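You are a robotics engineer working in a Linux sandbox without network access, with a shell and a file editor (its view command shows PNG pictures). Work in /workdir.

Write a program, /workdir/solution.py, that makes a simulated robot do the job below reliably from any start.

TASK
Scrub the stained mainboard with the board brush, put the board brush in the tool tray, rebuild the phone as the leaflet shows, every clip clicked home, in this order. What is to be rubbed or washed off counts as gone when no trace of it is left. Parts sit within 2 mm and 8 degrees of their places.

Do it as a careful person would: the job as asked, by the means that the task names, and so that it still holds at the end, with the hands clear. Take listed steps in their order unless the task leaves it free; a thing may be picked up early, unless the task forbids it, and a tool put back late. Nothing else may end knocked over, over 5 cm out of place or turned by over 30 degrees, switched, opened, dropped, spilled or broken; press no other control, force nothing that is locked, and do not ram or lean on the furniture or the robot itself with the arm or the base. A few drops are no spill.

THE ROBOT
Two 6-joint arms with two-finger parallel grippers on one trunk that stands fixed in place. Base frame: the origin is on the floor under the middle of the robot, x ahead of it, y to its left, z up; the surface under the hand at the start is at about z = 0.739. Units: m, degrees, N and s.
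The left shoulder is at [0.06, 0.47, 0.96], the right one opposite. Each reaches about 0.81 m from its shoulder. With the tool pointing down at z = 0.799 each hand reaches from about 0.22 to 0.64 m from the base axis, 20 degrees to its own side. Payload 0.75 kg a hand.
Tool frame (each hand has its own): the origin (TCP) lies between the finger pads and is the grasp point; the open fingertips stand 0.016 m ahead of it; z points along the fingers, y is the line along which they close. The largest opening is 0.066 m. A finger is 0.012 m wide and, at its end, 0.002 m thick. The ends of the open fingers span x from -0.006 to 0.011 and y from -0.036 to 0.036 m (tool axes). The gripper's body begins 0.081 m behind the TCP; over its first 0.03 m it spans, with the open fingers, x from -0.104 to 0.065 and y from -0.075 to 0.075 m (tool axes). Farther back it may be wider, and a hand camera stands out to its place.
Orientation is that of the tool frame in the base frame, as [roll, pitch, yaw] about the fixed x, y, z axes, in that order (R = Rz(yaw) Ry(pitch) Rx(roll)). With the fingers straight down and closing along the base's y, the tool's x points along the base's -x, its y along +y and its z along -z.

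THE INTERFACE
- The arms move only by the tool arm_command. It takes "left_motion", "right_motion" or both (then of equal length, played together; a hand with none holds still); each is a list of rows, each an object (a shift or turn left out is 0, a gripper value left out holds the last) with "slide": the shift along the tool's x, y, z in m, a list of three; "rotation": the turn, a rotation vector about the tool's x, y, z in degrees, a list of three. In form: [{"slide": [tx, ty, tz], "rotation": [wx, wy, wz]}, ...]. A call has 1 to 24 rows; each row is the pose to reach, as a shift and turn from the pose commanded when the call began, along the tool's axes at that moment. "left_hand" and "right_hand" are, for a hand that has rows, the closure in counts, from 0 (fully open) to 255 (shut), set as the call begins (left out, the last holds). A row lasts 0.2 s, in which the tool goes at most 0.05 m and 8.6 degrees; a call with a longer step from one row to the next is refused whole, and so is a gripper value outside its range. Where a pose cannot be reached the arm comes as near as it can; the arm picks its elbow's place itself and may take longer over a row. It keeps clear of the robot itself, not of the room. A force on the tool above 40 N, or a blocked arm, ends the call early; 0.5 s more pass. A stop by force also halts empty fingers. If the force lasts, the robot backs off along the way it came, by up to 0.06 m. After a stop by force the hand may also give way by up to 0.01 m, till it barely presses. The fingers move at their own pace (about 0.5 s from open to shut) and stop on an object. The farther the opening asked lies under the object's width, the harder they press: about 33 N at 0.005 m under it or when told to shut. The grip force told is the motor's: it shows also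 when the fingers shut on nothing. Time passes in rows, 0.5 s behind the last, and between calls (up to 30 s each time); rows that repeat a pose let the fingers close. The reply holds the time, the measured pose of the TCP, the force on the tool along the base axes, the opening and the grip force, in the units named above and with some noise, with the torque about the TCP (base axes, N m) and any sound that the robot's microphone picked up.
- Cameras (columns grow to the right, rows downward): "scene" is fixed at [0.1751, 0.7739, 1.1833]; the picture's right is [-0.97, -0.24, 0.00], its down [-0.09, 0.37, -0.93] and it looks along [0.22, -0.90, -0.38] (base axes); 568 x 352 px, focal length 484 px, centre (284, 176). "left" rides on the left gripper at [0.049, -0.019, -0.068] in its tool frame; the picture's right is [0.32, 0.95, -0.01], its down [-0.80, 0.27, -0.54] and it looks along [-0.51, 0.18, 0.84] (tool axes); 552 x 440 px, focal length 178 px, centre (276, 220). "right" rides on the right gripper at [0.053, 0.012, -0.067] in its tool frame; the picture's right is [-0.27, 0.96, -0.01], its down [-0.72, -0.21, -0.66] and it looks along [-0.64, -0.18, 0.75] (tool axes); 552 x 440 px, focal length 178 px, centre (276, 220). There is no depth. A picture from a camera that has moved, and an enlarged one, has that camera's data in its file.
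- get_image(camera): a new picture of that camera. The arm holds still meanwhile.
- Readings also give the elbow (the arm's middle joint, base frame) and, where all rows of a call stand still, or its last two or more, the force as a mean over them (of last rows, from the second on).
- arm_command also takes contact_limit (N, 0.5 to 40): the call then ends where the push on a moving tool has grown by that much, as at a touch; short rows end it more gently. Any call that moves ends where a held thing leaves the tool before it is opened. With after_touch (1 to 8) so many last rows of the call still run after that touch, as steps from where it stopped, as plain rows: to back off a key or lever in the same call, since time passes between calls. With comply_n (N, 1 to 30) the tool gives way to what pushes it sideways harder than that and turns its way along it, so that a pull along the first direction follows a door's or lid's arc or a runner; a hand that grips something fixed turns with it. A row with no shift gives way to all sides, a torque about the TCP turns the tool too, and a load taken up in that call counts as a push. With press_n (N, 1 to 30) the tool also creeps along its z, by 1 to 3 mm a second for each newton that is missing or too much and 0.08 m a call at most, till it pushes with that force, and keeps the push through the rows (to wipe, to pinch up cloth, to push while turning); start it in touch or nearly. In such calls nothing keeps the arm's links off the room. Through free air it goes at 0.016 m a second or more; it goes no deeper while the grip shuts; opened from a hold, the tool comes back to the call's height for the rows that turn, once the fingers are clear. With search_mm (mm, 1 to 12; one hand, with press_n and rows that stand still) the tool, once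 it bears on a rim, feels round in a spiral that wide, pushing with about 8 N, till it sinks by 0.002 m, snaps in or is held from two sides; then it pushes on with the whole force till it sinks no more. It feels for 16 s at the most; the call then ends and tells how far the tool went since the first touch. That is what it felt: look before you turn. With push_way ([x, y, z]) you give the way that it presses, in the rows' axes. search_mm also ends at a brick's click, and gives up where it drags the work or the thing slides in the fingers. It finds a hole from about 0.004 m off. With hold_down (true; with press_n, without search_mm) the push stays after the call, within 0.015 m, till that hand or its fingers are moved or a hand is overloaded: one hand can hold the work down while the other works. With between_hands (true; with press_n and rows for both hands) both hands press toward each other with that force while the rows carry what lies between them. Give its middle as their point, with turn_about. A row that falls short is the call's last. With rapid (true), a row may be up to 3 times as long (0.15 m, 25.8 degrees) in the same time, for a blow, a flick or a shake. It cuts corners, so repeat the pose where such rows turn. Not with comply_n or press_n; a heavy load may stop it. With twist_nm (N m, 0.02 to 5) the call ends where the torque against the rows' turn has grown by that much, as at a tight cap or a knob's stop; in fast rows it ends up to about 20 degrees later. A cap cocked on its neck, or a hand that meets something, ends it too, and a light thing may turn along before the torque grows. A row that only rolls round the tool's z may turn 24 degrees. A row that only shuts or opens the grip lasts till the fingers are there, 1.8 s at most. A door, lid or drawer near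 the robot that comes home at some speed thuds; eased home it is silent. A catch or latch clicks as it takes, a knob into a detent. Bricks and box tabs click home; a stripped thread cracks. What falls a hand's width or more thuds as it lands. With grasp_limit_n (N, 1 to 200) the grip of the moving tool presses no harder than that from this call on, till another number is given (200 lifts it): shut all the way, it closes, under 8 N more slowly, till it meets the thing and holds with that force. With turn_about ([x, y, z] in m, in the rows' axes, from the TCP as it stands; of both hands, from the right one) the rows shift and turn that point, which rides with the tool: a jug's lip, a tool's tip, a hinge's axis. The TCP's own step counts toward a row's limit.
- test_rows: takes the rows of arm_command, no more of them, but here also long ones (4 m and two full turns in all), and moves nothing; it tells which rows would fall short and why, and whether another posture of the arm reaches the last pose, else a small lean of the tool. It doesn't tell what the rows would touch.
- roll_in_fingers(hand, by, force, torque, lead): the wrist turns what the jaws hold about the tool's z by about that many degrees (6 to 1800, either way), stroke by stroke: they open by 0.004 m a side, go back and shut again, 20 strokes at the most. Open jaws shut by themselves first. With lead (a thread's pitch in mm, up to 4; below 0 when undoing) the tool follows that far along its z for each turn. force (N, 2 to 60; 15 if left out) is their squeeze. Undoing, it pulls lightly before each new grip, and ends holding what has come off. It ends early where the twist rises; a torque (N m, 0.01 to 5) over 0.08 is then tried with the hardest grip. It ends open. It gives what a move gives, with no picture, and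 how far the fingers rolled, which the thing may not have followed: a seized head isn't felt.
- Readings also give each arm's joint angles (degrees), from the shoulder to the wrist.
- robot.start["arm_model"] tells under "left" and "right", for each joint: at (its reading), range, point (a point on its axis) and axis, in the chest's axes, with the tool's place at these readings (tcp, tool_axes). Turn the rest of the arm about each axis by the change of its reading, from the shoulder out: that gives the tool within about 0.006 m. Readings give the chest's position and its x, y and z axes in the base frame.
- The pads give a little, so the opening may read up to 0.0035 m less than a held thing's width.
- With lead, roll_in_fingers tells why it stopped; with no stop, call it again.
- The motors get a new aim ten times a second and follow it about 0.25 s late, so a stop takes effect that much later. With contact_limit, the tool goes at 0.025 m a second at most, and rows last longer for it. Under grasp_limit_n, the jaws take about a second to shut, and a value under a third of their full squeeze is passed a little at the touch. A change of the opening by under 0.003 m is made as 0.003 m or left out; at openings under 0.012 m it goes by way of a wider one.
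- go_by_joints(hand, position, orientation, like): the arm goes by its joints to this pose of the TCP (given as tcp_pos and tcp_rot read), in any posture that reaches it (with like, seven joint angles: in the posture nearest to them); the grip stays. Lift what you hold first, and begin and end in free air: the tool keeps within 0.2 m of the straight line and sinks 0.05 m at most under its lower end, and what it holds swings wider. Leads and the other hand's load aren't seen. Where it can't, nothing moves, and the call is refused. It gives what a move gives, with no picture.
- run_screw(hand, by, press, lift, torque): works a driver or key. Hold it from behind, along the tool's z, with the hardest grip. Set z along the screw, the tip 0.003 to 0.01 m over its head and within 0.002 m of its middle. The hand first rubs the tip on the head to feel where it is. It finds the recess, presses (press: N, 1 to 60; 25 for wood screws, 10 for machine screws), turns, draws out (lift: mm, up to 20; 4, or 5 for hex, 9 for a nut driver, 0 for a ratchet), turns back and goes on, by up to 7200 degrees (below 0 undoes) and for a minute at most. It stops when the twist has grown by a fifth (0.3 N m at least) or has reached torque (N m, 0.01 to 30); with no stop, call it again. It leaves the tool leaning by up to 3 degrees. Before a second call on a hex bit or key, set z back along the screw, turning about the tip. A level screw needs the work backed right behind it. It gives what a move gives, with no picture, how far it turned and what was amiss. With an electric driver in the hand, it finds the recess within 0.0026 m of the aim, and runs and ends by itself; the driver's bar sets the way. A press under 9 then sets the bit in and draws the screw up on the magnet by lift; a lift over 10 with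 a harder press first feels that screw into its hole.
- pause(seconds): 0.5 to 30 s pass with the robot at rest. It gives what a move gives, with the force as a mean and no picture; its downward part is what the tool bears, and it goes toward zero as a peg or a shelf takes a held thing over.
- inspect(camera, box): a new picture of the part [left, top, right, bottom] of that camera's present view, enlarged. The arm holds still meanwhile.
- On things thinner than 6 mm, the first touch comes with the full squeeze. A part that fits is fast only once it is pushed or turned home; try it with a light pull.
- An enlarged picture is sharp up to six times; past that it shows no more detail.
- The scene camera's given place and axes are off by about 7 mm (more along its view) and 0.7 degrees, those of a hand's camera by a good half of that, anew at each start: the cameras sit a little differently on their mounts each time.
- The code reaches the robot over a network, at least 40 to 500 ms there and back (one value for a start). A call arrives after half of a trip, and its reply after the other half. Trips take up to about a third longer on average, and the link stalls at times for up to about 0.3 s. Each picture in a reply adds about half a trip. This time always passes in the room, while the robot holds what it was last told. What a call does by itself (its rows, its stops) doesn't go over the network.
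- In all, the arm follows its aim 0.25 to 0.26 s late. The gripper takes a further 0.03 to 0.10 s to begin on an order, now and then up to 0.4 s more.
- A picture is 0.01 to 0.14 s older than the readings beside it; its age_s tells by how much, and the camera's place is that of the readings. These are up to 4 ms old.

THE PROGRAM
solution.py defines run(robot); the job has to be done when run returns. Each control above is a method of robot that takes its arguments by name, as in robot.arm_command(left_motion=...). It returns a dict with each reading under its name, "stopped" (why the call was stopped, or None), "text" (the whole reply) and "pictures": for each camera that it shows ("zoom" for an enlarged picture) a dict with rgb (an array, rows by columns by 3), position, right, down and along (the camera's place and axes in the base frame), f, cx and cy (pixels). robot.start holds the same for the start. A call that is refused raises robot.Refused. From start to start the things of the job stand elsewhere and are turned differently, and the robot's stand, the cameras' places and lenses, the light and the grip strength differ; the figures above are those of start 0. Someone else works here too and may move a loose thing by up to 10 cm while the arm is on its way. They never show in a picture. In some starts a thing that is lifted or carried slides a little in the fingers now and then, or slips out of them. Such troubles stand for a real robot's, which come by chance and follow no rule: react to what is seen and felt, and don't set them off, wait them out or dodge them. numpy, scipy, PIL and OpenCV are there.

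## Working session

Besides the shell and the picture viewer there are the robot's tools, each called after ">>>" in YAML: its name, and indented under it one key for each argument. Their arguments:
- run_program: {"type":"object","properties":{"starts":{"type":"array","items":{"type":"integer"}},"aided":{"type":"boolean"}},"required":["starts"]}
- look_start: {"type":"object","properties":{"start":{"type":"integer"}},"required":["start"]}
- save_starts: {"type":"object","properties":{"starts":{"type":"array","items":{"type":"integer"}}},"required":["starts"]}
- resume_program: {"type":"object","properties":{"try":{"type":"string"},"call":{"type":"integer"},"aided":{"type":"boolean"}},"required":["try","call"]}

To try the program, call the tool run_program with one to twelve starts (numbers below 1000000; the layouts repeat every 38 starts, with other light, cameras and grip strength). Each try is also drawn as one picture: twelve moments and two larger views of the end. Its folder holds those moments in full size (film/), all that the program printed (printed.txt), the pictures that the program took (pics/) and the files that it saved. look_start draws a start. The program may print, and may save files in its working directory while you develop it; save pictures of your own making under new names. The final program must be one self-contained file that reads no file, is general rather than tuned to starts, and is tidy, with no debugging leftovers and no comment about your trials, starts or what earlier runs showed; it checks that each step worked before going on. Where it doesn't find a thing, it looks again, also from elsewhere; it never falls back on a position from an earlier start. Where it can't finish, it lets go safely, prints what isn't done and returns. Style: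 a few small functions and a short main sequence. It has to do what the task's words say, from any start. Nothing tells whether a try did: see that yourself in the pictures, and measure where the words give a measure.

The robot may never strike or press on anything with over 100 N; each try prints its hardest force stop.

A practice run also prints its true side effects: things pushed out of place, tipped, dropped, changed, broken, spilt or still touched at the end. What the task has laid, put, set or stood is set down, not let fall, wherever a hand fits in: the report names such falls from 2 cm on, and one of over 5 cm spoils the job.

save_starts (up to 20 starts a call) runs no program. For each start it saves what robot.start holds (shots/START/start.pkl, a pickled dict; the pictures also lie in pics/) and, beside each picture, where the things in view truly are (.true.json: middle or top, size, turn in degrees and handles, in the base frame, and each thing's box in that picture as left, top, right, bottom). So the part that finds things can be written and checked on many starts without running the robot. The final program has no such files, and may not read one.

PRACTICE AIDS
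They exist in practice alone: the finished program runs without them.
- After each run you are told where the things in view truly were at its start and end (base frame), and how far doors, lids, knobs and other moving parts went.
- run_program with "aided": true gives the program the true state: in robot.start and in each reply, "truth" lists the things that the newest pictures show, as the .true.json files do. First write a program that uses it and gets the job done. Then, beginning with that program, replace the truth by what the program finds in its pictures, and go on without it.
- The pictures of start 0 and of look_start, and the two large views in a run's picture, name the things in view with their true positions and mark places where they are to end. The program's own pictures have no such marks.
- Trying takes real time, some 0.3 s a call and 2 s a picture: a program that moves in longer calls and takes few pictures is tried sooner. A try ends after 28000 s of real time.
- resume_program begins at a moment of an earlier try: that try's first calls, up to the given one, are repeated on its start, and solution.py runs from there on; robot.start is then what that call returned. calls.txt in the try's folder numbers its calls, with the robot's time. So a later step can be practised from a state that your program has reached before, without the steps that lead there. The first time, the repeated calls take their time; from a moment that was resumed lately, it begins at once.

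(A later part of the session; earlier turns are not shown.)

```bash
cd /workdir; cat src/h_bench.py src/i_job.py
```

```text
# --------------------------------------------------------------- the bench

ROUGHLY = 21     # how far off a scan may place a thing
Finding = namedtuple("Finding", "score pose roll sights")


class Scan:
    """A sharp picture of a square of the table from high above, kept to be searched."""

    def __init__(self, arm, aim, height=290, turn=0):
        aim, self.half = np.r_[aim[:2], arm.belief.table + POST], 0.43 * (height + 85)
        travel(arm, overlook(arm, aim, height, turn), opening=66)
        self.plane = pose(aim - self.half / 5 * unit(arm.tool[:3, 0] * [1, 1, 0]))
        arm.snap()
        for corner in box(self.half, self.half):
            arm.snap(apply(self.plane, [*corner, 0]), 1.3 * self.half)
        self.view, eye = arm.sight()[0].flattened(inv(arm.eye) @ self.plane, self.half + 35, 0.7)
        self.eye = arm.eye @ eye
        self.spots = self.survey(1.6).spots(8)
        DEBUG.scan(self, arm)

    def survey(self, cell):
        survey = Survey(self.view, inv(self.eye) @ self.plane, self.half + 30 * cell, cell)
        survey.background = TRAY_WHITE
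        return survey

    def find(self, thing):
        """Where a thing may lie, as (likeness, pose)."""
        shape, lies = thing.shape, thing.lies(1.6)
        if shape.radius < 12:
            found = [max((Survey(self.view, spot, 16, 0.7, shade).find(shape, yaws, 1, attitude)[0]
                          for attitude, yaws in lies[:2] for shade in (1, 0.6)[:1 + thing.loose]), key=first)
                     for spot in self.spots]
            found += self.survey(1).find(shape, lies[0][1], 2) if thing.loose else []
        else:
            found = self.survey(np.clip(shape.radius / 30, 1.2, 2)).find(shape, lies[0][1], 2)
        return [(likeness, self.eye @ T) for likeness, T in found]


class Watch:
    """A sight of the table all along the way of a carry, to tell by later where a thing has got to."""

    def __init__(self, item, carry):
        self.item, self.arm, self.origin = item, carry.arm, item.middle
        self.ends = np.array([item.middle, apply(carry.end, TIP)])
        self.ends[:, 2] = carry.arm.belief.table + POST
        self.before = self.look()

    def look(self):
        arm, middle, way = self.arm, self.ends.mean(0), self.ends[1] - self.ends[0]
        travel(arm, overlook(arm, middle, 260, wrap(heading(middle - SHOULDER[arm.side]) + 90 - heading(way), 180)), opening=66)
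        arm.snap()
        for point in np.linspace(*self.ends, 1 + round(norm(way) / 150)):
            arm.snap(point, 280)
        return arm.sight()

    def changes(self):
        """Points at which something has come or gone, the thing's old place last."""
        radius, after = self.item.shape.radius, self.look()
        DEBUG.watch(self, after)
        points = changes(self.before, after, pose(self.ends.mean(0)), np.ptp(self.ends, axis=0).max() / 2 + 160, radius)
        return sorted(points[:4], key=lambda point: norm((point - self.origin)[:2]) < 3 + radius / 2)


def within_reach(point):
    return point[0] > 210 and min(norm((point - shoulder)[:2]) for shoulder in SHOULDER.values()) < 770


def candidates(scans, thing, passed):
    """Points where the scans suggest a thing, the likeliest first, but none near the points passed."""
    points = []
    for likeness, T in sorted((found for scan in scans for found in scan.find(thing)), key=first, reverse=True):
        if within_reach(T[:3, 3]) and all(norm((T[:3, 3] - point)[:2]) > 12 for point in points + passed):
            points.append(apply(T, thing.shape.face * Z))
    return points


class Bench:
    """The two arms and what they know of the things before them."""

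    def __init__(self, robot):
        self.belief = Belief(739)
        self.arms, self.arm = [Arm(robot, self.belief, side) for side in ("left", "right")], None
        self.phone, self.parts = Thing("phone frame", Shape(JIG_TOP + FRAME)), phone_parts()
        self.brush = Item("board brush", 1, HANDLE_GRIPS, 8, 5)
        self.brush.roughness = np.array([1.5, 0.7, 1.5, 8, 1, 0.7])
        self.brush.sides = {roll: Shape(prisms) for roll, prisms in BRUSH_SIDES.items()}
        self.fitted, self.scans, self.emptied, self.room, self.watch = list(FRAME), [], [], None, None
        self.post_yaw = None    # how the square posts under the small parts are turned

    @property
    def clicks(self):
        return sum(arm.clicks for arm in self.arms)

    def use(self, arm):
        """Make this the working arm, and take the other one out of its way."""
        if arm is not self.arm:
            if self.arm:
                self.arm.go(aloft(self.arm, self.arm.tool), in_reach(self.arm, aloft(self.arm, self.arm.tool, 130), 60))
            self.arm = None
            for each in sorted(self.arms, key=lambda a: a is arm):
                each.swing(hand_pose([330, (0.6 if each is arm else 0.85) * SHOULDER[each.side][1], 930], 0))
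            self.arm = arm
        return arm

    def arm_for(self, point):
        spans = [norm((point - SHOULDER[arm.side])[:2]) for arm in self.arms]
        return self.use(self.arm if self.arm and spans[self.arms.index(self.arm)] < 640 else self.arms[np.argmin(spans)])

    def find_phone(self, arm):
        for aim in ((440, -50), (420, -250), (420, 150)):
            for likeness, T in Scan(arm, aim).find(self.phone):
                DEBUG.say("phone?", likeness, as_vector(T))
                self.belief.put(self.phone, raised(T, self.belief.table + JIG - T[2, 3]), [30, 30, 0, .02, .02, 5])
                travel(arm, overlook(arm, T[:3, 3], 160))
                if look(arm, self.phone, least=0.55, within=40, yaws=np.add.outer([0, 180], [-6, -3, 0, 3, 6]).ravel()):
                    return
        raise Trouble("the phone frame is not to be seen")

    def view_fingers(self, arm):
        """Learn where the camera sits from its view of the fingers."""
        good = 0
        for x, share in ((330, 0.32), (380, 0.6), (350, 0.1)):
            travel(arm, overlook(arm, np.r_[x, share * SHOULDER[arm.side][1], self.belief.table], 90))
            for opening in (33.13, 66, 8.02):
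                arm.grip(opening)
                arm.fingers.shape = Fingers(opening - 0.1)
                for side in (-1, 1) if opening > 30 else (0,):
                    arm.snap(apply(arm.tool, TIP + [0, side * opening / 2, -5]), 45)
                good += arm.see(arm.fingers, 0.65) > 0
            if good > 1:
                return
        raise Trouble(f"the {arm.side} camera does not make out the fingers")

    def calibrate(self, arm):
        """Learn the errors of an arm's joints from views of the phone."""
        self.view_fingers(arm)
        good = 0
        for distance, turn, lean in 2 * [(120, 0, 10), (85, 70, 0), (65, -60, 15), (55, 0, 35), (60, 0, -10)]:
            travel(arm, overlook(arm, self.phone.pose[:3, 3], distance if good else 120, turn, lean), opening=66)
            for x in (-45, 45):
                arm.snap(apply(self.phone.pose, x * X), 120)
            good += arm.see(self.phone, 0.55, within=40) > 0
            if good == 5:
                return
        raise Trouble(f"the {arm.side} camera does not make out the phone frame")

    def survey(self, turn=0):
        """Scans of the whole bench."""
        scans = []
        for arm in sorted(self.arms, key=lambda a: a is not self.arm):
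            inner, outer = self.phone.pose[1, 3] + ([130, 380] if arm.side == "left" else [-110, -290])
            for aim in ((290, inner), (460, inner), (630, inner), (610, outer), (440, outer), (270, outer)):
                scans.append(Scan(self.use(arm), aim, turn=turn))
        return scans

    def get_bearings(self):
        for arm in self.arms:
            self.belief.loosen(arm.slot, self.belief.ARM_DOUBT)
        self.find_phone(self.use(self.arms[1]))
        for arm in self.arms[::-1]:
            self.calibrate(self.use(arm))
            arm.fence = self.phone.pose[1, 3] - 420
            DEBUG.say("cal", self.belief.state[arm.slot], self.belief.table, as_vector(self.phone.pose))
        self.scans = self.survey()
        self.stops(self.brush)

    # finding things

    def surface(self, points):
        """How high over the table the jig, or what is in the phone, comes up under these points."""
        points, shape = apply(inv(self.phone.pose), points), self.phone.shape
        return (JIG + shape.tops[shape.label(points)].clip(0)) * (abs(points[..., :2]) < [97, 55]).all(-1)

    def unlikely(self, hull, doubt):
        """What speaks against a thing at these points: that it would stick in what is under it, or float over that."""
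        surface = self.surface(hull)
        gap = np.percentile(hull[:, 2] - self.belief.table - surface, 10)
        return 0.06 * max(0, -gap - doubt, gap - doubt - (2 if surface.all() else JIG))

    def landing(self, eye, point):
        """Where a small thing that an eye sees in line with a point lies: on the jig, or else down by the trays."""
        high, low = (eye + (point - eye) * (self.belief.table + height - eye[2]) / (point - eye)[2]
                     for height in (JIG + 7, TRAY + 2))
        return high if self.surface(high) else low

    def leads(self, item):
        """Where to look for an item: lists of points, the score that it takes there, and how far off they may be."""
        passed = []
        if item.pose is None:
            passed += candidates(self.scans, item, self.emptied)[:5]
            yield passed, 1.1, ROUGHLY
        else:
            last = np.r_[item.middle[:2], max(item.middle[2], self.belief.table + self.surface(item.middle) + 2)]
            yield [last], 1.1, 20
            if self.watch and self.watch.item is item:
                self.use(self.watch.arm)
                item.traces += [self.landing(self.arm.eye[:3, 3], point) for point in self.watch.changes()]
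                self.watch = None
            yield item.traces, 0.8, 5 + item.shape.radius / 3
            for turn in (0, 70):
                yield candidates([Scan(self.arm_for(last), last, 240, turn)], item, [])[:3], 1.1, ROUGHLY
            yield [last], 0.75, 20
        item.loose = True
        for turn in (25, -25):
            scans = self.survey(turn)
            best = candidates(scans, item, [])[:2]
            points = best + candidates(scans, item, passed + best)[:6]
            passed = passed + points
            yield points, 1.05, ROUGHLY

    def sights(self, item, point, height, turn=0):
        """Two sights of a point, from either side."""
        arm, sights = self.arm_for(point), []
        for side in (-17, 17):
            travel(arm, viewpoint(arm, overlook(arm, point, height, turn), point, side), opening=66)
            arm.snap(point, 2 * item.shape.radius + 65)
            if item.small and self.surface(point) and height < 100:
                look(arm, self.phone, within=4)
            sights.append(arm.sight())
        return sights

    def make_out(self, item, sights, point, within):
        """The best fit of an item near a point, on whichever side it may lie."""
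        doubt, findings = norm(sights[0][1][:3, 3] - point) / 45, []
        for roll in item.sides if item.loose else [0]:
            item.shape = item.sides[roll]
            findings.append(Finding(*recognise(item, sights, point, within, lambda hull: self.unlikely(hull, doubt)), roll, sights))
        return max(findings, key=first)

    def inspect(self, item, point, within):
        """Look closely for an item near a point: first from high up if that is a rough one, and all round if in doubt."""
        height = 45 + item.shape.radius
        if within == ROUGHLY:
            found = self.make_out(item, self.sights(item, point, 280), point, within)
            DEBUG.inspected(self, item, point, 280, found)
            if found.score < 0.8:
                return found._replace(score=0)
            point = apply(found.pose, item.shape.face * Z)
        found = self.make_out(item, self.sights(item, point, height), point, within)
        DEBUG.inspected(self, item, point, height, found)
        if item.shape.radius < SHORT and 0.6 < found.score < 1.3 + 0.15 * (tilt(found.pose) > 20):
            found = self.make_out(item, found.sights + self.sights(item, point, height, 100), point, within)
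            DEBUG.inspected(self, item, point, height, found)
            doubtful = item.small and within > 12 and found.score > (0.7 if tilt(found.pose) < 20 else 0.85)
            rivals = [part for part in self.parts if doubtful and part.small and part is not item]
            if any(self.make_out(rival, found.sights, found.pose[:3, 3], 3).score > found.score for rival in rivals):
                DEBUG.say("RIVAL")
                return found._replace(score=0)
        return found._replace(score=found.score - self.suspicion(item, found.pose))

    def suspicion(self, item, T):
        """What speaks against an item at a pose: fruitless grasps there, or other parts that it may be mistaken for."""
        letdowns = sum(norm(T[:2, 3] - place) < 5 for place in item.sightings)
        twin = any(norm((T - part.pose)[:3, 3]) < 4 for part in self.parts if part is not item and part.small and part.laid)
        decoy = tilt(T) > 150 and T[2, 3] - item.shape.face > self.belief.table + POST - 4     # an underside is plain
        return 0.1 * min(letdowns, 2) + 0.5 * (twin and item.small) + 0.35 * decoy

    def search(self, item):
        """The first convincing finding of an item, or else the best of all."""
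        findings = []
        for points, least, within in self.leads(item):
            findings.append(Finding(0, None, 0, []))
            for point in points:
                if findings[-1].score < least + 0.2 and within_reach(point):
                    findings[-1] = max(findings[-1], self.inspect(item, point, within), key=first)
            if findings[-1].score > least:
                return findings[-1]
        return max(findings, key=first)

    def locate(self, item):
        """Find an item and measure how it lies."""
        score, T, item.roll, sights = self.search(item)
        if score < 0.7:
            raise Hopeless(f"the {item.name} is nowhere to be seen")
        item.shape = item.sides[item.roll]
        slope = min(np.ptp(apply(T, item.shape.corners())[:, 2]) - 1, T[2, 3] - self.belief.table)
        flat = tilt(T) < 20 and slope < item.shape.radius / 20
        self.belief.put(item, level(T) if flat else T, [2.5, 2.5, 2.5, *[0.35 if flat else 3] * 2, 2])
        item.clutter = Clutter(item, sights)
        self.emptied.append(item.middle)

    def find_tool_tray(self):
        """The pose of the floor of the long green tray, and its length and width."""
        for shift in ((-170, -170), (-170, -270), (-170, -50), (-70, -170), (-170, 150), (0, -300)):
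            aim = np.maximum(self.phone.pose[:3, 3] + [*shift, 0], [280, -np.inf, 0])
            scan = Scan(self.arm_for(aim), aim, 330, heading(aim - SHOULDER[self.arm.side]))
            red, green, blue = cv2.split(np.log(scan.survey(1).image))
            for least in (0.04, 0.09, 0.14, 0.2):
                mask = cv2.morphologyEx(np.uint8(green > np.maximum(red, blue) + least), cv2.MORPH_OPEN, np.ones((3, 3)))
                for contour in cv2.findContours(mask, cv2.RETR_EXTERNAL, cv2.CHAIN_APPROX_SIMPLE)[0]:
                    centre, size, yaw = cv2.minAreaRect(contour)
                    if 195 < max(size) < 280 and 50 < min(size) < 85 and cv2.contourArea(contour) > 0.9 * np.prod(size):
                        centre = apply(scan.plane, [*np.subtract(centre, len(mask) / 2), TRAY - POST])
                        DEBUG.say("tray", centre, np.round(size), round(yaw), least)
                        return pose(centre, (yaw + 90 * (size[1] > size[0])) * Z), np.array([max(size), min(size)])
        raise Hopeless("the tool tray is nowhere to be seen")

    def stops(self, item):
        """Level poses of an item on bare table, which is told by the colour around the jig."""
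        if not self.arm.load:
            aim = self.phone.pose[:3, 3] * [0.75, 0.4, 0]
            scan = Scan(self.arm, aim, 330, heading(aim - SHOULDER[self.arm.side]))
            survey = scan.survey(3)
            hue = np.log(cv2.GaussianBlur(survey.image, (0, 0), 0.7)) @ [[1, 0, 0], [-1, 1, 0.25], [0, -1, 0]]
            self.grid = np.diag([1 / 3, 1 / 3, 1, 1]) @ pose(np.full(3, 1.5 * len(hue))) @ inv(scan.plane)
            rim = self.cells(apply(self.phone.pose, np.c_[disc(2) * [135, 95], np.zeros(32)]), hue)
            bare = norm(hue - np.median(hue[rim][survey.shown[rim]], 0), axis=2) < 0.13
            bare = np.uint8(bare & survey.shown & ((features(survey.image)[..., 2:] ** 2).sum(2) < 0.3))
            if item.pose is not None and apply(item.pose, item.shape.corners())[:, 2].max() < self.belief.table + 3:
                own = apply(item.pose, item.shape.corners() + 11 * np.sign(item.shape.corners()))
                cv2.fillPoly(bare, [np.int32(apply(self.grid, own)[:, :2])], 1)
            self.room = 3 * np.subtract(*(cv2.distanceTransform(mask, cv2.DIST_L2, 3) for mask in (bare, 1 - bare)))
            DEBUG.room(survey.image, self.room)
        random, corners = np.random.default_rng(len(self.emptied)), item.shape.corners()
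        spots = random.uniform([230, -260, self.belief.table], [self.phone.pose[0, 3] + 30, 260, self.belief.table], (4000, 3))
        spots = spots[np.argsort(-self.room[self.cells(spots, self.room)].clip(0, 30), kind="stable")[:400]]
        places = np.array([pose(spot, yaw * Z) for spot in spots for yaw in np.arange(random.uniform(0, 15), 360 / item.fold, 15)])
        outline = np.concatenate([np.linspace(corners, np.roll(corners, k, 0), 10) for k in (1, 2)]).reshape(-1, 3)
        room = self.room[self.cells(spread(places, outline), self.room)].min(1)
        return random.permutation(places[room >= min(14, np.sort(room)[-60 - 60 * item.stops_made:][0])])[:240]

    def cells(self, points, image):
        cells = apply(self.grid, points).astype(int).clip(0, len(image) - 1)
        return cells[..., 1], cells[..., 0]


# ----------------------------------------------------------------- the job

TRIES = 20
MISHAPS = Trouble, ValueError, IndexError, cv2.error     # the last three come of pictures that show too little


def take(bench, item, goals):
    """Get an item that has been located into a hand that can bring it to one of the goals. Gives that carry."""
    for _ in range(10):
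        item.sightings.append(item.pose[:2, 3])
        item.on_jig = bool(bench.surface(item.middle))
        carry, direct = plan_leg(bench, item, goals)
        if carry.arm is None:
            raise Trouble(f"no arm can carry the {item.name} to its place")
        DEBUG.say("plan", item.name, carry.arm.side, "direct" if direct else "STOP", np.round(hand_angles(carry.start)),
                  np.round(hand_angles(carry.end)), carry.width, "cost %.1f" % carry.cost)
        bench.use(carry.arm)
        bench.watch = Watch(item, carry)
        if pick(item, carry, bench.phone) and direct:
            check_load(carry.arm)
            return carry
        if direct:
            raise Trouble(f"the {item.name} sits askew in the fingers")
        set_down(carry.arm, carry.end, bench.belief.table)
        bench.locate(item)
    raise Trouble(f"the {item.name} does not come to lie the right way")


def recover(bench):
    """After a step that failed: get the working hand empty and into free air."""
    arm = bench.arm
    if arm is None:
        return
    item = arm.load
    if item and arm.opening > 2 and "left the tool" not in str(arm.reply["stopped"]):
        item.laid = False
        arm.rise(8)
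        arm.swing(in_reach(arm, aloft(arm, arm.tool), 30))
        ends = bench.stops(item) @ inv(level(item.place)) @ arm.tool
        cost = effort(bench, ends)[bench.arms.index(arm)]
        for k in np.argsort(cost)[:np.isfinite(cost).sum()]:
            if route(arm, arm.tool, aloft(arm, ends[k])):
                return set_down(arm, ends[k], bench.belief.table)
    if item:
        arm.load = None
        bench.belief.put(item, raised(item.place, bench.belief.table + TRAY - item.foot), np.full(6, 10))
    arm.grip(min(66, arm.opening + 6))
    arm.rise(max(10, bench.belief.table + 60 - arm.tip[2]), pace=8)
    arm.swing(in_reach(arm, raised(arm.tool, 10), 30))


def persist(bench, step, *arguments):
    """Try a step till it works."""
    for attempt in range(TRIES):
        try:
            if attempt:
                recover(bench)
            return step(bench, *arguments)
        except MISHAPS as trouble:
            DEBUG.trouble(trouble)
            if attempt == TRIES - 1:
                raise


def take_brush(bench, brush, spot):
    """Get the brush into a hand that can bring its bristles to the pose spot. One that lies on its back is tipped over."""
    bench.locate(brush)
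    roll = brush.roll
    brush.grips, brush.waist = [SCRUBBING_GRIPS[roll]], 8 if roll else 11
    if roll in BRISTLES:
        carry = take(bench, brush, [spot @ inv(BRISTLES[roll])])
        if brush.roll == roll:
            return carry
    else:
        carry = take(bench, brush, raised(bench.stops(brush), 10) @ spin(48 * X))
        set_down(carry.arm, carry.end, bench.belief.table)
    raise Trouble(f"the {brush.name} has rolled over")


def stains(arm, board, T):
    """Look at the board past the brush from two sides. Gives, for each view, its points that are browner than it."""
    points, grid = [], np.dstack(np.meshgrid(*2 * [np.arange(-33, 33, 0.5)]))
    labels = np.array([board.shape.label(grid + shift) for shift in disc(2)[::4]])
    for side in (-30, 30):
        arm.belief.loosen(board.slot, [1.5, 1.5, .5, .1, .1, 1])
        travel(arm, viewpoint(arm, T, apply(board.pose, BOARD_MIDDLE), side))
        if not look(arm, board, within=8, hiding=[arm.load]):
            continue
        image, shown = top_view(arm.view, board.seen @ pose(2.5 * Z), 33, 0.5)
        bare, metal = (shown & np.isin(labels, kinds).all(0) for kinds in ([1], [2, 3]))
        if bare.sum() > 3000 and metal.any():
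            redness = image[bare, 0] / image[bare, 2]
            teal = np.median(image[bare][redness < np.percentile(redness, 33)], 0)
            brown = bare * (image @ unit(np.cross(teal, np.median(image[metal], 0)))) / norm(teal)
            points.append(grid[percentile_filter(brown, 35, 7) > 0.02])
    DEBUG.say("stains", [len(p) for p in points])
    if not points:
        raise Trouble(f"the {board.name} is not where it was")
    return points


def scrub(bench, board):
    """Brush the board till no stain shows and then once more, and lay the brush back."""
    if board.clean:
        return
    bench.locate(board)
    if bench.post_yaw is None:
        bench.post_yaw = heading(board.pose[:, 0])
    middle = apply(board.pose, BOARD_MIDDLE)
    yaw = heading(min((middle - shoulder for shoulder in SHOULDER.values()), key=norm))
    carry = take_brush(bench, bench.brush, pose(middle, yaw * Z))
    for _ in range(6):
        views = stains(carry.arm, board, carry.end)
        left = np.concatenate(views)
        board.clean = board.rubbed and len(views) == 2 and not len(left)
        spot = np.r_[np.mean([*left, BOARD_MIDDLE[:2]], 0), BOARD_MIDDLE[2]]
        rub(carry.arm, pose(apply(board.pose, spot), yaw * Z))
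        board.rubbed = True
        if not len(left):
            set_down(carry.arm, carry.start, bench.belief.table)
            return
    raise Trouble(f"the stain does not come off the {board.name}")


def stow(bench, brush):
    """Put the brush in the tool tray."""
    brush.grips, brush.waist = HANDLE_GRIPS, 8
    tray, _ = bench.find_tool_tray()
    bench.locate(brush)
    carry = take(bench, brush, [tray @ pose(y * Y, yaw * Z) for y in (-5, 0, 5) for yaw in (0, 180)])
    set_down(carry.arm, carry.end, tray[2, 3])
    tray, size = bench.find_tool_tray()
    bench.locate(brush)
    corners = apply(inv(tray) @ brush.pose, brush.shape.corners())
    if (abs(corners[:, :2]) > size / 2).any() or corners[:, 2].mean() > 10:
        raise Trouble(f"the {brush.name} does not lie in the tool tray")


def lay_finger_on(bench, part):
    """Touch a part in the phone. Gives how much higher it feels than it will be when it is home."""
    arm, T, opening = plan_touch(bench, part)
    aim = tied(T, bench.phone)
    examine(bench.use(arm), bench.phone, T, [part], spare=2)
    height = touch(arm, aim(), opening)
    DEBUG.say("touch", arm.side, arm.tip - apply(aim(), TIP), "height %.2f" % height)
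    return height


def settle(bench, part):
    """Slide a part that lies about its seat into it and press it, till it looks right and has clicked or lies low."""
    radius, pressed, slips = part.shape.radius, False, 0
    for attempt in range(9):
        clicked = part.clip and bench.clicks > part.clicks_before
        if clicked and not part.thin:
            return
        error = misfit(bench.arm, bench.phone, part)
        if error is None or slips == 2:
            part.laid = clicked
            raise Trouble(f"the {part.name} is not at its seat")
        askew = max(norm(error[:2]) / 1.15, norm(error[3:5]) / (2 + 60 / radius), abs(error[5]) / 4)
        if clicked and askew < 1.5 + 0.1 * attempt:
            return
        if askew > 3 + radius / 8:
            break
        height = lay_finger_on(bench, part)
        arm, home = bench.arm, not part.clip and max(askew, height / (0.45 + radius / 100)) < 1 + attempt / 12
        if height < -1.5:
            home, slips = False, slips + 1
        elif not home and (askew > 1 or pressed and (norm(error[:2]) > 0.5 or not part.clip)):
            way = part.pose[:3, :2] @ (np.radians([error[4], -error[3]]) * radius / 2 - error[:2])
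            arm.drag(unit(way * [1, 1, 0]) * (norm(error[:2]) + (0 if part.thin and part.clip else 0.7)), -error[5])
            pressed = False
        elif not home:
            press(arm, 30 if part.clip else 20 if part.small else 10)
            pressed = True
        arm.rise(12, pace=5)
        if home:
            return
    part.stuck = not (part.clip and bench.clicks > part.clicks_before)
    raise Trouble(f"the {part.name} does not go home")


def install(bench, part):
    """Put a part in the phone. One that lies about its seat already is only taken out if it is stuck there."""
    phone = bench.phone
    phone.shape = Shape(JIG_TOP * part.broad + bench.fitted)
    if part.clicks_before is None:
        part.clicks_before = bench.clicks
    if not part.laid:
        bench.locate(part)
    if part.stuck or not part.laid:
        part.stuck = False
        carry = take(bench, part, [phone.pose @ T for T in part.ways_in])
        lay_in(carry.arm, phone, part.ways_in[carry.goal])
    settle(bench, part)
    part.loose = False
    bench.fitted += moved(part.shape.prisms, part.nearest_seat(inv(phone.pose) @ part.pose))


def steps(bench):
    """The job, as what each step is called, its function and what that is about."""
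    board = next(part for part in bench.parts if "mainboard" in part.name)
    return ([("looking over the bench", Bench.get_bearings), (f"scrubbing the {board.name}", scrub, board),
             (f"putting away the {bench.brush.name}", stow, bench.brush)]
            + [(f"fitting the {part.name}", install, part) for part in bench.parts])


def run(robot):
    bench = Bench(robot)
    to_do = steps(bench)
    try:
        while to_do:
            persist(bench, *to_do[0][1:])
            to_do.pop(0)
        print("The job is done.")
    except (Hopeless, *MISHAPS) as mishap:
        print(f"Giving up, as {mishap}. Not done: {', '.join(step[0] for step in to_do)}.")
    with suppress(*MISHAPS):
        persist(bench, recover)
        bench.use(None)
```

```bash
cd /workdir; cat src/d_parts.py src/e_arm.py; cat x10.py
```

```text
# A place to pinch a thing: its middle, direction and width, what speaks against it, and how deep the fingers may go.
Grip = namedtuple("Grip", "x y yaw width against depth", defaults=(0, np.inf))
SKEW = 6    # what speaks against a grip over the corners, which turns the thing as it shuts


class Item(Thing):
    """A thing to be carried.

    waist: at what height it is pinched; depth: how far under that the fingertips reach;
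    sides: shapes of their own for a thing that looks quite different once it has rolled over.
    """
    landmark = False

    def __init__(self, name, fold, grips, waist, depth):
        super().__init__(name, Shape(PRISMS[name]), fold)
        self.grips, self.waist, self.depth = grips, waist, depth
        self.small, self.thin = self.shape.radius < 12, self.shape.face < 2.5
        self.chunky = self.small and not self.thin
        self.sides, self.roll = {0: self.shape}, 0
        self.clutter, self.on_jig, self.stops_made, self.last_view = None, False, 0, None
        # since it was last lifted: the grasps tried, the places it was taken to be in, and those where something changed
        self.misses, self.sightings, self.traces = [], [], []
        self.loose = name in ("wide camera", "main camera")


class Part(Item):
    """A part of the phone, with its place in the frame.

    It may be let go a little tipped where no arm gets there otherwise.
    button: the point of it that is pressed; span: how far apart the fingertips stand there, along its x and y.
    """

    def __init__(self, name, seat, *description, button, span=(0, 0), clip=True):
        super().__init__(name, *description)
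        self.seats = [pose(seat, 360 * k / self.fold * Z) for k in range(self.fold)]
        self.ways_in = self.seats + [T @ spin(5 * axis) for T in self.seats for axis in (X, -X, Y, -Y) if self.fold < 24]
        self.button, self.span, self.clip = button, span, clip
        self.broad = bool(self.shape.radius > 60)     # it hides the whole frame
        self.laid, self.stuck, self.clicks_before = False, False, None
        self.rubbed, self.clean = False, False

    def nearest_seat(self, T):
        return max(self.seats, key=lambda seat: seat[:, 0] @ T[:, 0])


def across(length, width):
    skew = [Grip(0, 0, yaw, abs(spin(yaw * Z)[:2, 1]) @ [length, width], SKEW) for yaw in range(0, 180, 15) if yaw % 90]
    return [Grip(0, 0, 0, width), Grip(0, 0, 90, length)] + skew


def around(diameter):
    return [Grip(0, 0, yaw, diameter) for yaw in range(0, 180, 15)]


SCRUBBING_GRIPS = {0: Grip(75, 0, 0, 10.2), 90: Grip(54, -4.5, 0, 6), -90: Grip(54, 4.5, 0, 6), 180: Grip(0, 0, 0, 13)}
HANDLE_GRIPS = [Grip(x, 0, 0, 12, abs(x + 15) / 60) for x in (-15, 10, -55, 45)]


def phone_parts():
    """The parts in the order of the leaflet."""
    return [
        Part("selfie camera", (-67, 6.5, FLOOR), 4, across(7.85, 7.85), 1.9, 1.4, button=4.2 * Z),
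        Part("coin motor", (-67, -24, FLOOR), 24, around(9.8), 2.3, 2.8, button=3.1 * Z, clip=False),
        Part("earpiece", (-67, -8, FLOOR), 2, across(7.4, 13.8), 2.3, 1.4, button=3 * Z, clip=False),
        Part("wide camera", (-48, 22, FLOOR), 4, across(10.75, 10.75), 3.2, 1.9, button=5.8 * Z),
        Part("main camera", (-63.5, 22, FLOOR), 4, across(12.7, 12.7), 3.2, 1.9, button=5.9 * Z),
        Part("stained mainboard", (-29.65, 0, FLOOR), 1, [Grip(-12.85, -7, 90, 33), Grip(-20, -9.45, 0, 45.5, 4)],
             1.5, 3, button=(-13, -4, 2.75), span=(18, 16), clip=False),
        Part("loudspeaker", (62.7, 18.4, FLOOR), 2, across(20, 26.6), 2.8, 1.5, button=3.8 * Z, span=(10, 12)),
        Part("charging board", (62.8, -14.3, FLOOR), 1, across(19.85, 34.85), 1.3, 1.1,
             button=(0, -2, 2.3), span=(10, 9), clip=False),
        Part("flat battery", (13.25, 4.1, FLOOR), 1, [Grip(x, 0, 0, 55.2, (x / 20) ** 2) for x in (0, -14, 14, -28, 28)],
             3, 1.6, button=4.4 * Z, span=(40, 40), clip=False),
        Part("link ribbon", (25.8, -28.3, FLOOR + 2.8), 2, [Grip(0, 0, 0, 6)], 0.9, 1.4, button=1.8 * Z),
        Part("board shield", (-42.3, 0, FLOOR + 3.8), 1, [Grip(0, -5, 90, 32.4), Grip(-7, -8.45, 0, 42.8, 5.9)], 0.5, 2.4,
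             button=(0.5, -2, 0.6), span=(16, 16)),
        Part("fingerprint sensor", (-36, 0, FLOOR + 4.7), 24, around(11.6), 1.1, 2.9, button=1.6 * Z),
        Part("back cover", (0, 0, 8.3), 1, [Grip(-56.5, -9.6, 0, 48.8), Grip(-58.9, 0, 90, 32.3, 2.5, 0.9)], 1.1, 3.2,
             button=2 * Z, span=(30, 30)),
        Part("camera bezel", (-55.6, 21.9, 10.4), 2, [Grip(0, 0, 0, 19, 1, 1), Grip(0, 0, 90, 33.9)], 1.1, 2.4,
             button=1.2 * Z, span=(30.4, 15.4))]


# -------------------------------------------------------------------- arms

PATIENCE = 7200     # after so many seconds the job is given up


class Trouble(Exception):
    """A step did not work."""


class Hopeless(Exception):
    """There is no point in trying again."""


def rows_between(A, B, shift, turn):
    """In how many steps of at most this shift and turn the pose A gets to B."""
    move = as_vector(inv(A) @ B)
    return int(max(norm(move[:3]) / shift, norm(move[3:]) / turn)) + 1


def hand_pose(tip, yaw, lean=0, bank=0):
    """The tool pose with the fingertips there, pointing down, leaning toward the heading yaw and banked about it."""
    return pose(tip, yaw * Z) @ spin(bank * X) @ spin((180 - lean) * Y) @ pose(-TIP)


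def fingertips(opening, width=TIP_WIDTH):
    """The corners of the fingers' ends, in the tool's axes."""
    return TIP + np.c_[box(width, opening), np.full(4, -0.2)]


def lowest(T, opening=0):
    """How far down the fingertips reach at a tool pose."""
    return apply(T, fingertips(opening))[:, 2].min()


class Arm:
    """One arm, commanded joint by joint so that its sag and friction can be allowed for."""
    # Command minus angle, in the middle of the friction, for the levers of the upper arm, the forearm and the hand.
    SAG = -np.array([[0, 0, 0], [.96, .64, .13], [0, .45, .08], [0, 0, 0], [0, 0, .35], [0, 0, 0]])
    FRICTION = np.array([.33, .66, .42, .14, .12, .27])     # half the dead band; the shoulder's per degree of sag
    SCATTER = np.array([.06, .12, .18, .14, .2, .12])       # of where a joint comes to rest
    CREEP = np.array([.015, .01, .01, .2, .2, .15])         # the step at which the friction builds up
    STIFFNESS = np.radians([76, 210, 225, 36, 78, 18]) * 1000     # N mm per degree
    LIFT_LIMIT = 69.9

    def __init__(self, robot, belief, side):
        self.robot, self.belief, self.side = robot, belief, side
        self.slot, self.load, self.clicks, self.q = belief.reserve(len(belief.ARM_DOUBT)), None, 0, 0
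        self.fence = SHOULDER["right"][1]       # how far to the right it goes of its own accord
        self.read(robot.start)
        picture = robot.start["pictures"][side]
        self.focal, self.middle = picture["f"], np.array([picture["cx"], picture["cy"]])
        self.given_mount, self.mount_readings = inv(forward(side, self.q)) @ camera_pose(picture), []
        self.command, self.trim, self.friction = self.q, np.zeros(6), self.FRICTION
        self.steady = False     # whether the command lets the heavy joints rest; else they may creep on
        self.trim_doubt, self.friction_doubt = (0.5 * self.SCATTER) ** 2, (0.12 * self.FRICTION) ** 2
        self.fingers = Thing("fingers", None)
        belief.put(self.fingers, np.eye(4), np.zeros(6), self)

    def call(self, control, **arguments):
        try:
            reply = getattr(self.robot, control)(**arguments)
        except self.robot.Refused as refusal:
            raise Trouble(f"{control} was refused: {refusal}") from None
        heard = "".join(line for line in reply["text"].splitlines() if line.startswith("heard"))
        self.clicks += heard.count("snap") - heard.count("pop")
        return reply

    # what is known about it

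    def read(self, reply):
        def value(name):
            return np.array(reply[f"{self.side}_{name}"], float)
        before, self.q = self.q, np.delete(value("joint angles"), 2)
        self.travel = min(1, norm((self.q - before) * [1, 1, .5, 1, .5, .3]) / 30)
        self.belief.loosen(self.slot, np.sqrt(self.travel) * self.belief.ARM_DRIFT)
        self.poses = [pose(value("tcp_pos") * 1000,
                           Rotation.from_euler("xyz", value("tcp_rot"), degrees=True).as_rotvec(degrees=True))]
        self.angles, self.force, self.opening = self.q, value("contact_force"), 1000 * value("opening")
        self.squeeze, self.reply, self.view = value("finger_force"), reply, View()
        self.fuse()

    def fuse(self):
        """The joint angles that agree best with all readings taken at this posture."""
        back = inv(forward(self.side, self.angles))
        weight = np.sqrt(len(self.poses)) / np.array([.12, .12, .12, .05, .05, .05])
        miss = np.mean([as_vector(back @ T) for T in self.poses], 0)
        A = np.r_[jacobian(self.side, self.angles) * weight[:, None], np.eye(6) / 0.04]
        self.q = self.angles + np.linalg.lstsq(A, np.r_[miss * weight, np.zeros(6)], rcond=None)[0]

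    @staticmethod
    def levers(q):
        return np.sin(np.radians([q[1] + 11, q[1] + q[2], q[1] + q[2] + q[4]]))

    def bending(self, q):
        """How each offset and bend of the error model shows in the joints."""
        return np.c_[np.eye(6), np.eye(6)[:, [1, 2, 4]] * (self.levers(q) - [.85, .95, 0])]

    def sensitivity(self):
        J = jacobian(self.side, self.q + self.offsets(self.q))
        return np.c_[J @ self.bending(self.q), np.r_[self.tool[:3, :3].T, np.zeros((3, 3))]]

    def offsets(self, q):
        return self.bending(q) @ self.belief.state[self.slot[:9]]

    def pose_at(self, q):
        return pose(self.belief.state[self.slot[9:12]]) @ forward(self.side, q + self.offsets(q))

    def joints_for(self, T):
        q = inverse(self.side, pose(-self.belief.state[self.slot[9:12]]) @ T)
        return q - self.offsets(q - self.offsets(q))

    @property
    def tool(self):
        return self.pose_at(self.q)

    @property
    def tip(self):
        return apply(self.tool, TIP)

    @property
    def lowest(self):
        return lowest(self.tool, self.opening)

    @property
    def mount(self):
        return self.given_mount @ nudge(self.belief.state[self.slot[12:]])

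    @property
    def eye(self):
        return self.tool @ self.mount

    # its camera

    def snap(self, point=None, size=0):
        """Add a picture to the view from this posture: whole, or enlarged to a patch of that size at the point."""
        if self.reply["time_s"] > PATIENCE:
            raise Hopeless("the job takes too long")
        while self.travel > 0.01:
            self.read(self.call("pause", seconds=0.5))
        if point is None:
            picture = self.call("get_image", camera=self.side)["pictures"][self.side]
        else:
            seen = apply(inv(self.eye), point)
            scale = self.focal / max(seen[2], 10)
            half = self.middle * np.clip(size * scale / (2 * self.middle[1]), 1 / 6, 1)
            centre = np.clip(seen[:2] * scale + self.middle, half, 2 * self.middle - half)
            box = [float(v) for v in np.r_[centre - half, centre + half]]
            picture = self.call("inspect", camera=self.side, box=box)["pictures"]["zoom"]
        told = camera_pose(picture) @ inv(self.given_mount)
        self.mount_readings.append(as_vector(inv(told) @ self.poses[0]))
        self.poses.append(told @ nudge(np.mean(self.mount_readings, 0)))
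        self.fuse()
        self.view.add(picture)
        DEBUG.picture(self, picture)

    def sight(self, hiding=()):
        """The view from this posture, but for what the fingers and these things hide, and its eye."""
        bodies = [apply(self.tool, blade) for blade in Fingers(self.opening).blades(60)]
        bodies += [apply(thing.place, thing.shape.hull + np.sign(thing.shape.hull) * [2.5, 2.5, 0]) for thing in hiding]
        self.view.screen_off([apply(inv(self.eye), body) for body in bodies])
        return self.view, self.eye

    def hints(self, thing, within, yaws=(-6, -3, 0, 3, 6)):
        """Poses before the camera that a search for a thing finds within so many mm of its place."""
        (T, _, S), shape = self.belief.expect(self, thing), thing.shape
        ray = inv(T)[:3, 3]
        doubt = np.sqrt(ray @ S[:3, :3] @ ray) / (ray @ ray)
        planes = [pose(k * doubt * T[:3, 3]) @ T @ pose(shape.face * Z)
                  for k in ((-1.6, -0.8, 0, 0.8, 1.6) if doubt * shape.radius > 1.5 * shape.step else (0,))]
        return [None] + [Survey.near(self.view, plane, shape, within).find(shape, yaws)[0][1] for plane in planes]

    def see(self, thing, least=0.35, within=0, hiding=(), **options):
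        """Match a thing in the pictures taken at this posture. Gives the share of its edges found, or 0."""
        if thing is not self.fingers:
            self.sight(hiding)
        return self.belief.observe(self, self.view, thing, least, self.hints(thing, within, **options) if within else [None])

    # its motion

    def dead_band(self, q):
        """What the friction's measure is multiplied by: the shoulder's grows with its load."""
        return np.array([1, -self.SAG[1] @ self.levers(q), 1, 1, 1, 1])

    def lead(self, q, ways=0, force=np.zeros(3)):
        """The command that brings the joints, moving these ways, to these angles with the fingertips exerting a force."""
        force = force @ forward(self.side, q)[:3, :3]
        give = np.degrees(jacobian(self.side, q).T) @ np.r_[force, np.radians(np.cross(TIP, force))] / self.STIFFNESS
        return q + self.SAG @ self.levers(q) + self.trim + ways * self.friction * self.dead_band(q) + give

    def swing(self, T):
        """Go through free air by the joints. This also sets the command to a known pose."""
        q = self.lead(self.joints_for(T))
        aim = forward(self.side, q)
        angles = Rotation.from_matrix(aim[:3, :3]).as_euler("xyz", degrees=True)
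        self.read(self.call("go_by_joints", hand=self.side, position=list(aim[:3, 3] / 1000), orientation=list(angles),
                            like=list(np.insert(q, 2, 0))))
        self.command, self.steady = q, False

    def send(self, commands, opening=None, **options):
        """Play rows of joint commands."""
        if opening is not None:
            options[f"{self.side}_hand"] = int(round(255 * np.clip(1 - opening / 66, 0, 1)))
        rows, self.steady = [self.command], self.steady and np.array_equal(commands[-1], self.command)
        for q in np.minimum(commands, [360, self.LIFT_LIMIT, 360, 360, 360, 360]):
            n = rows_between(forward(self.side, rows[-1]), forward(self.side, q), 46, 8)
            rows += list(np.linspace(rows[-1], q, n + 1)[1:])
        for k in range(1, len(rows), 24):
            chunk, back = rows[k:k + 24], inv(forward(self.side, self.command))
            moves = [as_vector(back @ forward(self.side, q)) for q in chunk]
            options[f"{self.side}_motion"] = [{"slide": list(m[:3] / 1000), "rotation": list(m[3:])} for m in moves]
            self.read(self.call("arm_command", **options))
            self.command = self.q if self.reply["stopped"] else chunk[-1]
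            DEBUG.move(self)
            if self.reply["stopped"] and (self.load or "left the tool" not in self.reply["stopped"]):
                raise Trouble(self.reply["stopped"])
            if self.load and self.opening < 2:
                raise Trouble(f"the {self.load.name} left the tool")
            if self.reply["stopped"]:
                return self.send(rows[k:])
            if "out of reach" in self.reply["text"]:
                self.swing(pose([2, 0, 2]) @ self.tool)

    def bearing(self, q, force):
        """The command under which the joints stay at these angles while the fingertips bear down with a force."""
        return self.lead(q, np.sign(force) * np.eye(6)[1], -force * Z)

    def grip(self, opening, rows=3, force=0, **options):
        self.send([self.command if self.steady and not force else self.bearing(self.q, force)] * rows, opening, **options)

    def go(self, *goals, pace=30, force=0, **options):
        """Move the tool in straight lines through these poses, easing out of the first and into the last."""
        poses = [self.tool]
        for start, goal in zip([self.tool, *goals], goals):
            n = rows_between(start, goal, pace, 6.5)
            poses += [between(start, goal, step / n) for step in range(1, n + 1)]
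        poses[1:1] = [between(*poses[:2], 0.3)]
        poses[-1:-1] = [between(*poses[-2:], 0.65)]
        path = [self.joints_for(T) for T in poses[1:]]
        ways = np.tanh(np.diff([self.q, *path], axis=0) / self.CREEP)
        self.send([self.lead(q, way, -force * Z) for q, way in zip(path, ways)], **options)

    def rise(self, height, pace=6):
        self.go(raised(self.tool, height), pace=pace)

    def adjust(self, step):
        """Make one small step of the joints, and learn their trim and friction from the miss."""
        before, way = self.q, np.tanh(step / self.CREEP)
        command = self.lead(before + step, way)
        if abs(command - self.command)[:3].max() < 0.15 and not step[1]:
            # The motors ignore a command that barely changes, so vary the shoulder's within its dead band.
            command[1] += np.copysign(0.2, command[1] - self.command[1])
        self.send([command])
        self.steady = not step[:3].any()
        stuck = (abs(self.q - before) < 0.04) * [1, 1, 1, 0, 0, 1]
        miss, way = (before + step - self.q + 0.1 * way * stuck).clip(-.5, .5), way * self.dead_band(before)
        gain = (step != 0) / (self.trim_doubt + way ** 2 * self.friction_doubt + self.SCATTER ** 2)
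        self.trim = (self.trim + gain * self.trim_doubt * miss).clip(-2.5 * self.SCATTER, 2.5 * self.SCATTER)
        self.friction = (self.friction + gain * self.friction_doubt * way * miss).clip(*np.outer([.5, 1.6], self.FRICTION))
        self.trim_doubt = self.trim_doubt * (1 - gain * self.trim_doubt) + (0.02 * self.FRICTION) ** 2
        self.friction_doubt = self.friction_doubt * (1 - gain * way ** 2 * self.friction_doubt) + (0.02 * self.FRICTION) ** 2

    def linearise(self, goal, points):
        """How the joints shift these points of the tool and turn the tool, and what of that is missing to a goal."""
        T = self.tool
        J = np.kron(np.eye(2), T[:3, :3]) @ jacobian(self.side, self.q + self.offsets(self.q))
        levers = np.radians(np.dot(points, T[:3, :3].T))
        return (np.vstack([J[:3] + np.cross(J[3:].T, lever).T for lever in levers] + [J[3:]]),
                np.r_[(apply(goal, points) - apply(T, points)).ravel(), as_vector(goal @ inv(T))[3:]])

    def steer(self, goal, points, across, upright, tries, turn=2.5):
        """Adjust the joints till these points of the tool are within so many mm of where the goal has them."""
        scale = np.r_[np.tile([across, across, upright], len(points)), turn, turn, 2.5]
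        self.trim_doubt = np.maximum(self.trim_doubt, (0.3 * self.SCATTER) ** 2)
        if rows_between(self.tool, goal, 15, 6) > 1:
            self.go(raised(self.tool, 12), raised(goal, 12), raised(goal, 4), pace=6)
        for attempt in range(tries + 1):
            A, miss = self.linearise(goal, points)
            DEBUG.steer(self, attempt, miss, len(points))
            near = abs(miss / scale).max() < 1 + attempt / tries
            if near and self.steady or attempt == tries:
                DEBUG.steered(self)
                return near
            if attempt == 3 and abs(miss[:-3]).max() > 3.5 + upright:      # the robot may have cut a command short
                self.swing(raised(self.tool, 3))
            else:
                self.adjust(self.best_step(A / scale[:, None], miss / scale, near or attempt == tries - 1))

    @staticmethod
    def best_step(A, miss, wrist_only):
        """The step that removes the miss with the fewest of the three heavy joints, which stay put when unused."""
        for heavy in ((0, 0, 0), (0, 1, 0), (0, 0, 1), (1, 0, 0), (0, 1, 1), (1, 1, 0), (1, 1, 1)):
            used = A * [*heavy, 1, 1, 1]
            step = np.linalg.solve(used.T @ used + 0.3 * np.eye(6), used.T @ miss)
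            if wrist_only or abs(A @ step - miss).max() < 0.85 - 0.15 * sum(heavy):
                break
        return step

    def push(self, force, T):
        """Bear down with this force on what holds the tool up at the pose T."""
        command = self.bearing(self.joints_for(T), force)
        self.send([(self.command + command) / 2, command])

    def drag(self, shift, turn, force=4):
        """Bear down lightly, and pull harder and harder till the fingertips have shifted and turned so far."""
        tips = fingertips(self.opening, 0)[1:3]
        goal = pose(self.tip + shift, turn * Z) @ pose(-self.tip) @ self.tool
        way = unit(self.linearise(goal, tips)[1][:6])
        weight = np.r_[np.ones(6), 0.15, 0.15, 0.15]
        for pull in np.arange(0.5, 6, 0.6):
            A, miss = self.linearise(goal, tips)
            if miss[:6] @ way < 0.4:
                break
            A = A * weight[:, None] * [1, 0, 1, 1, 1, 1]     # the shoulder has too much friction for this
            step = np.linalg.solve(A.T @ A + 0.01 * np.eye(6), A.T @ (miss * [1, 1, 0, 1, 1, 0, 0, 0, 0.15]))
            self.send([self.lead(self.q + step, np.tanh(step / 0.2), pull * unit(shift) - force * Z)])
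            DEBUG.say("   drag", apply(goal, TIP) - self.tip, self.force)

import traceback,glob
def resumed(robot):
    """the checkpoint whose arms stand like the robot's now"""
    for f in sorted(glob.glob('/workdir/runs/%s/ck*.pkl'%RES)):
        if f.endswith('ck%d.pkl'%CALL): return DEBUG.restore(robot,f)
def refresh(b):
    new=phone_parts()
    for p,n in zip(b.parts,new):
        for k,v in n.__dict__.items():
            if k not in ('pose','hand','slot','clutter','misses'): setattr(p,k,v)
def main(robot):
    if robot.start['time_s']>1: b,k0=resumed(robot);refresh(b)
    else: b,k0=Bench(robot),0;b.get_bearings()
    steps=[(scrub,b.parts[5]),(stow,b.brush)]+[(install,p) for p in b.parts]
    for k,(f,p) in list(enumerate(steps))[k0:]:
        DEBUG.checkpoint((b,k),'%d %s cpu %d'%(k,p.name,time.process_time()))
        if k>LAST: return
        try: persist(b,f,p)
        except (Hopeless,*MISHAPS) as e: say("FAILED",p.name,e);recover(b)
    b.use(None);DEBUG.checkpoint((b,99),'end')
    for p in b.parts: say('END',p.name,*DEBUG.rel(p.name),'want',p.seats[0][:3,3])
def run(robot):
    try: main(DEBUG.wrap(robot))
    except Exception: say(traceback.format_exc()[-900:])
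```

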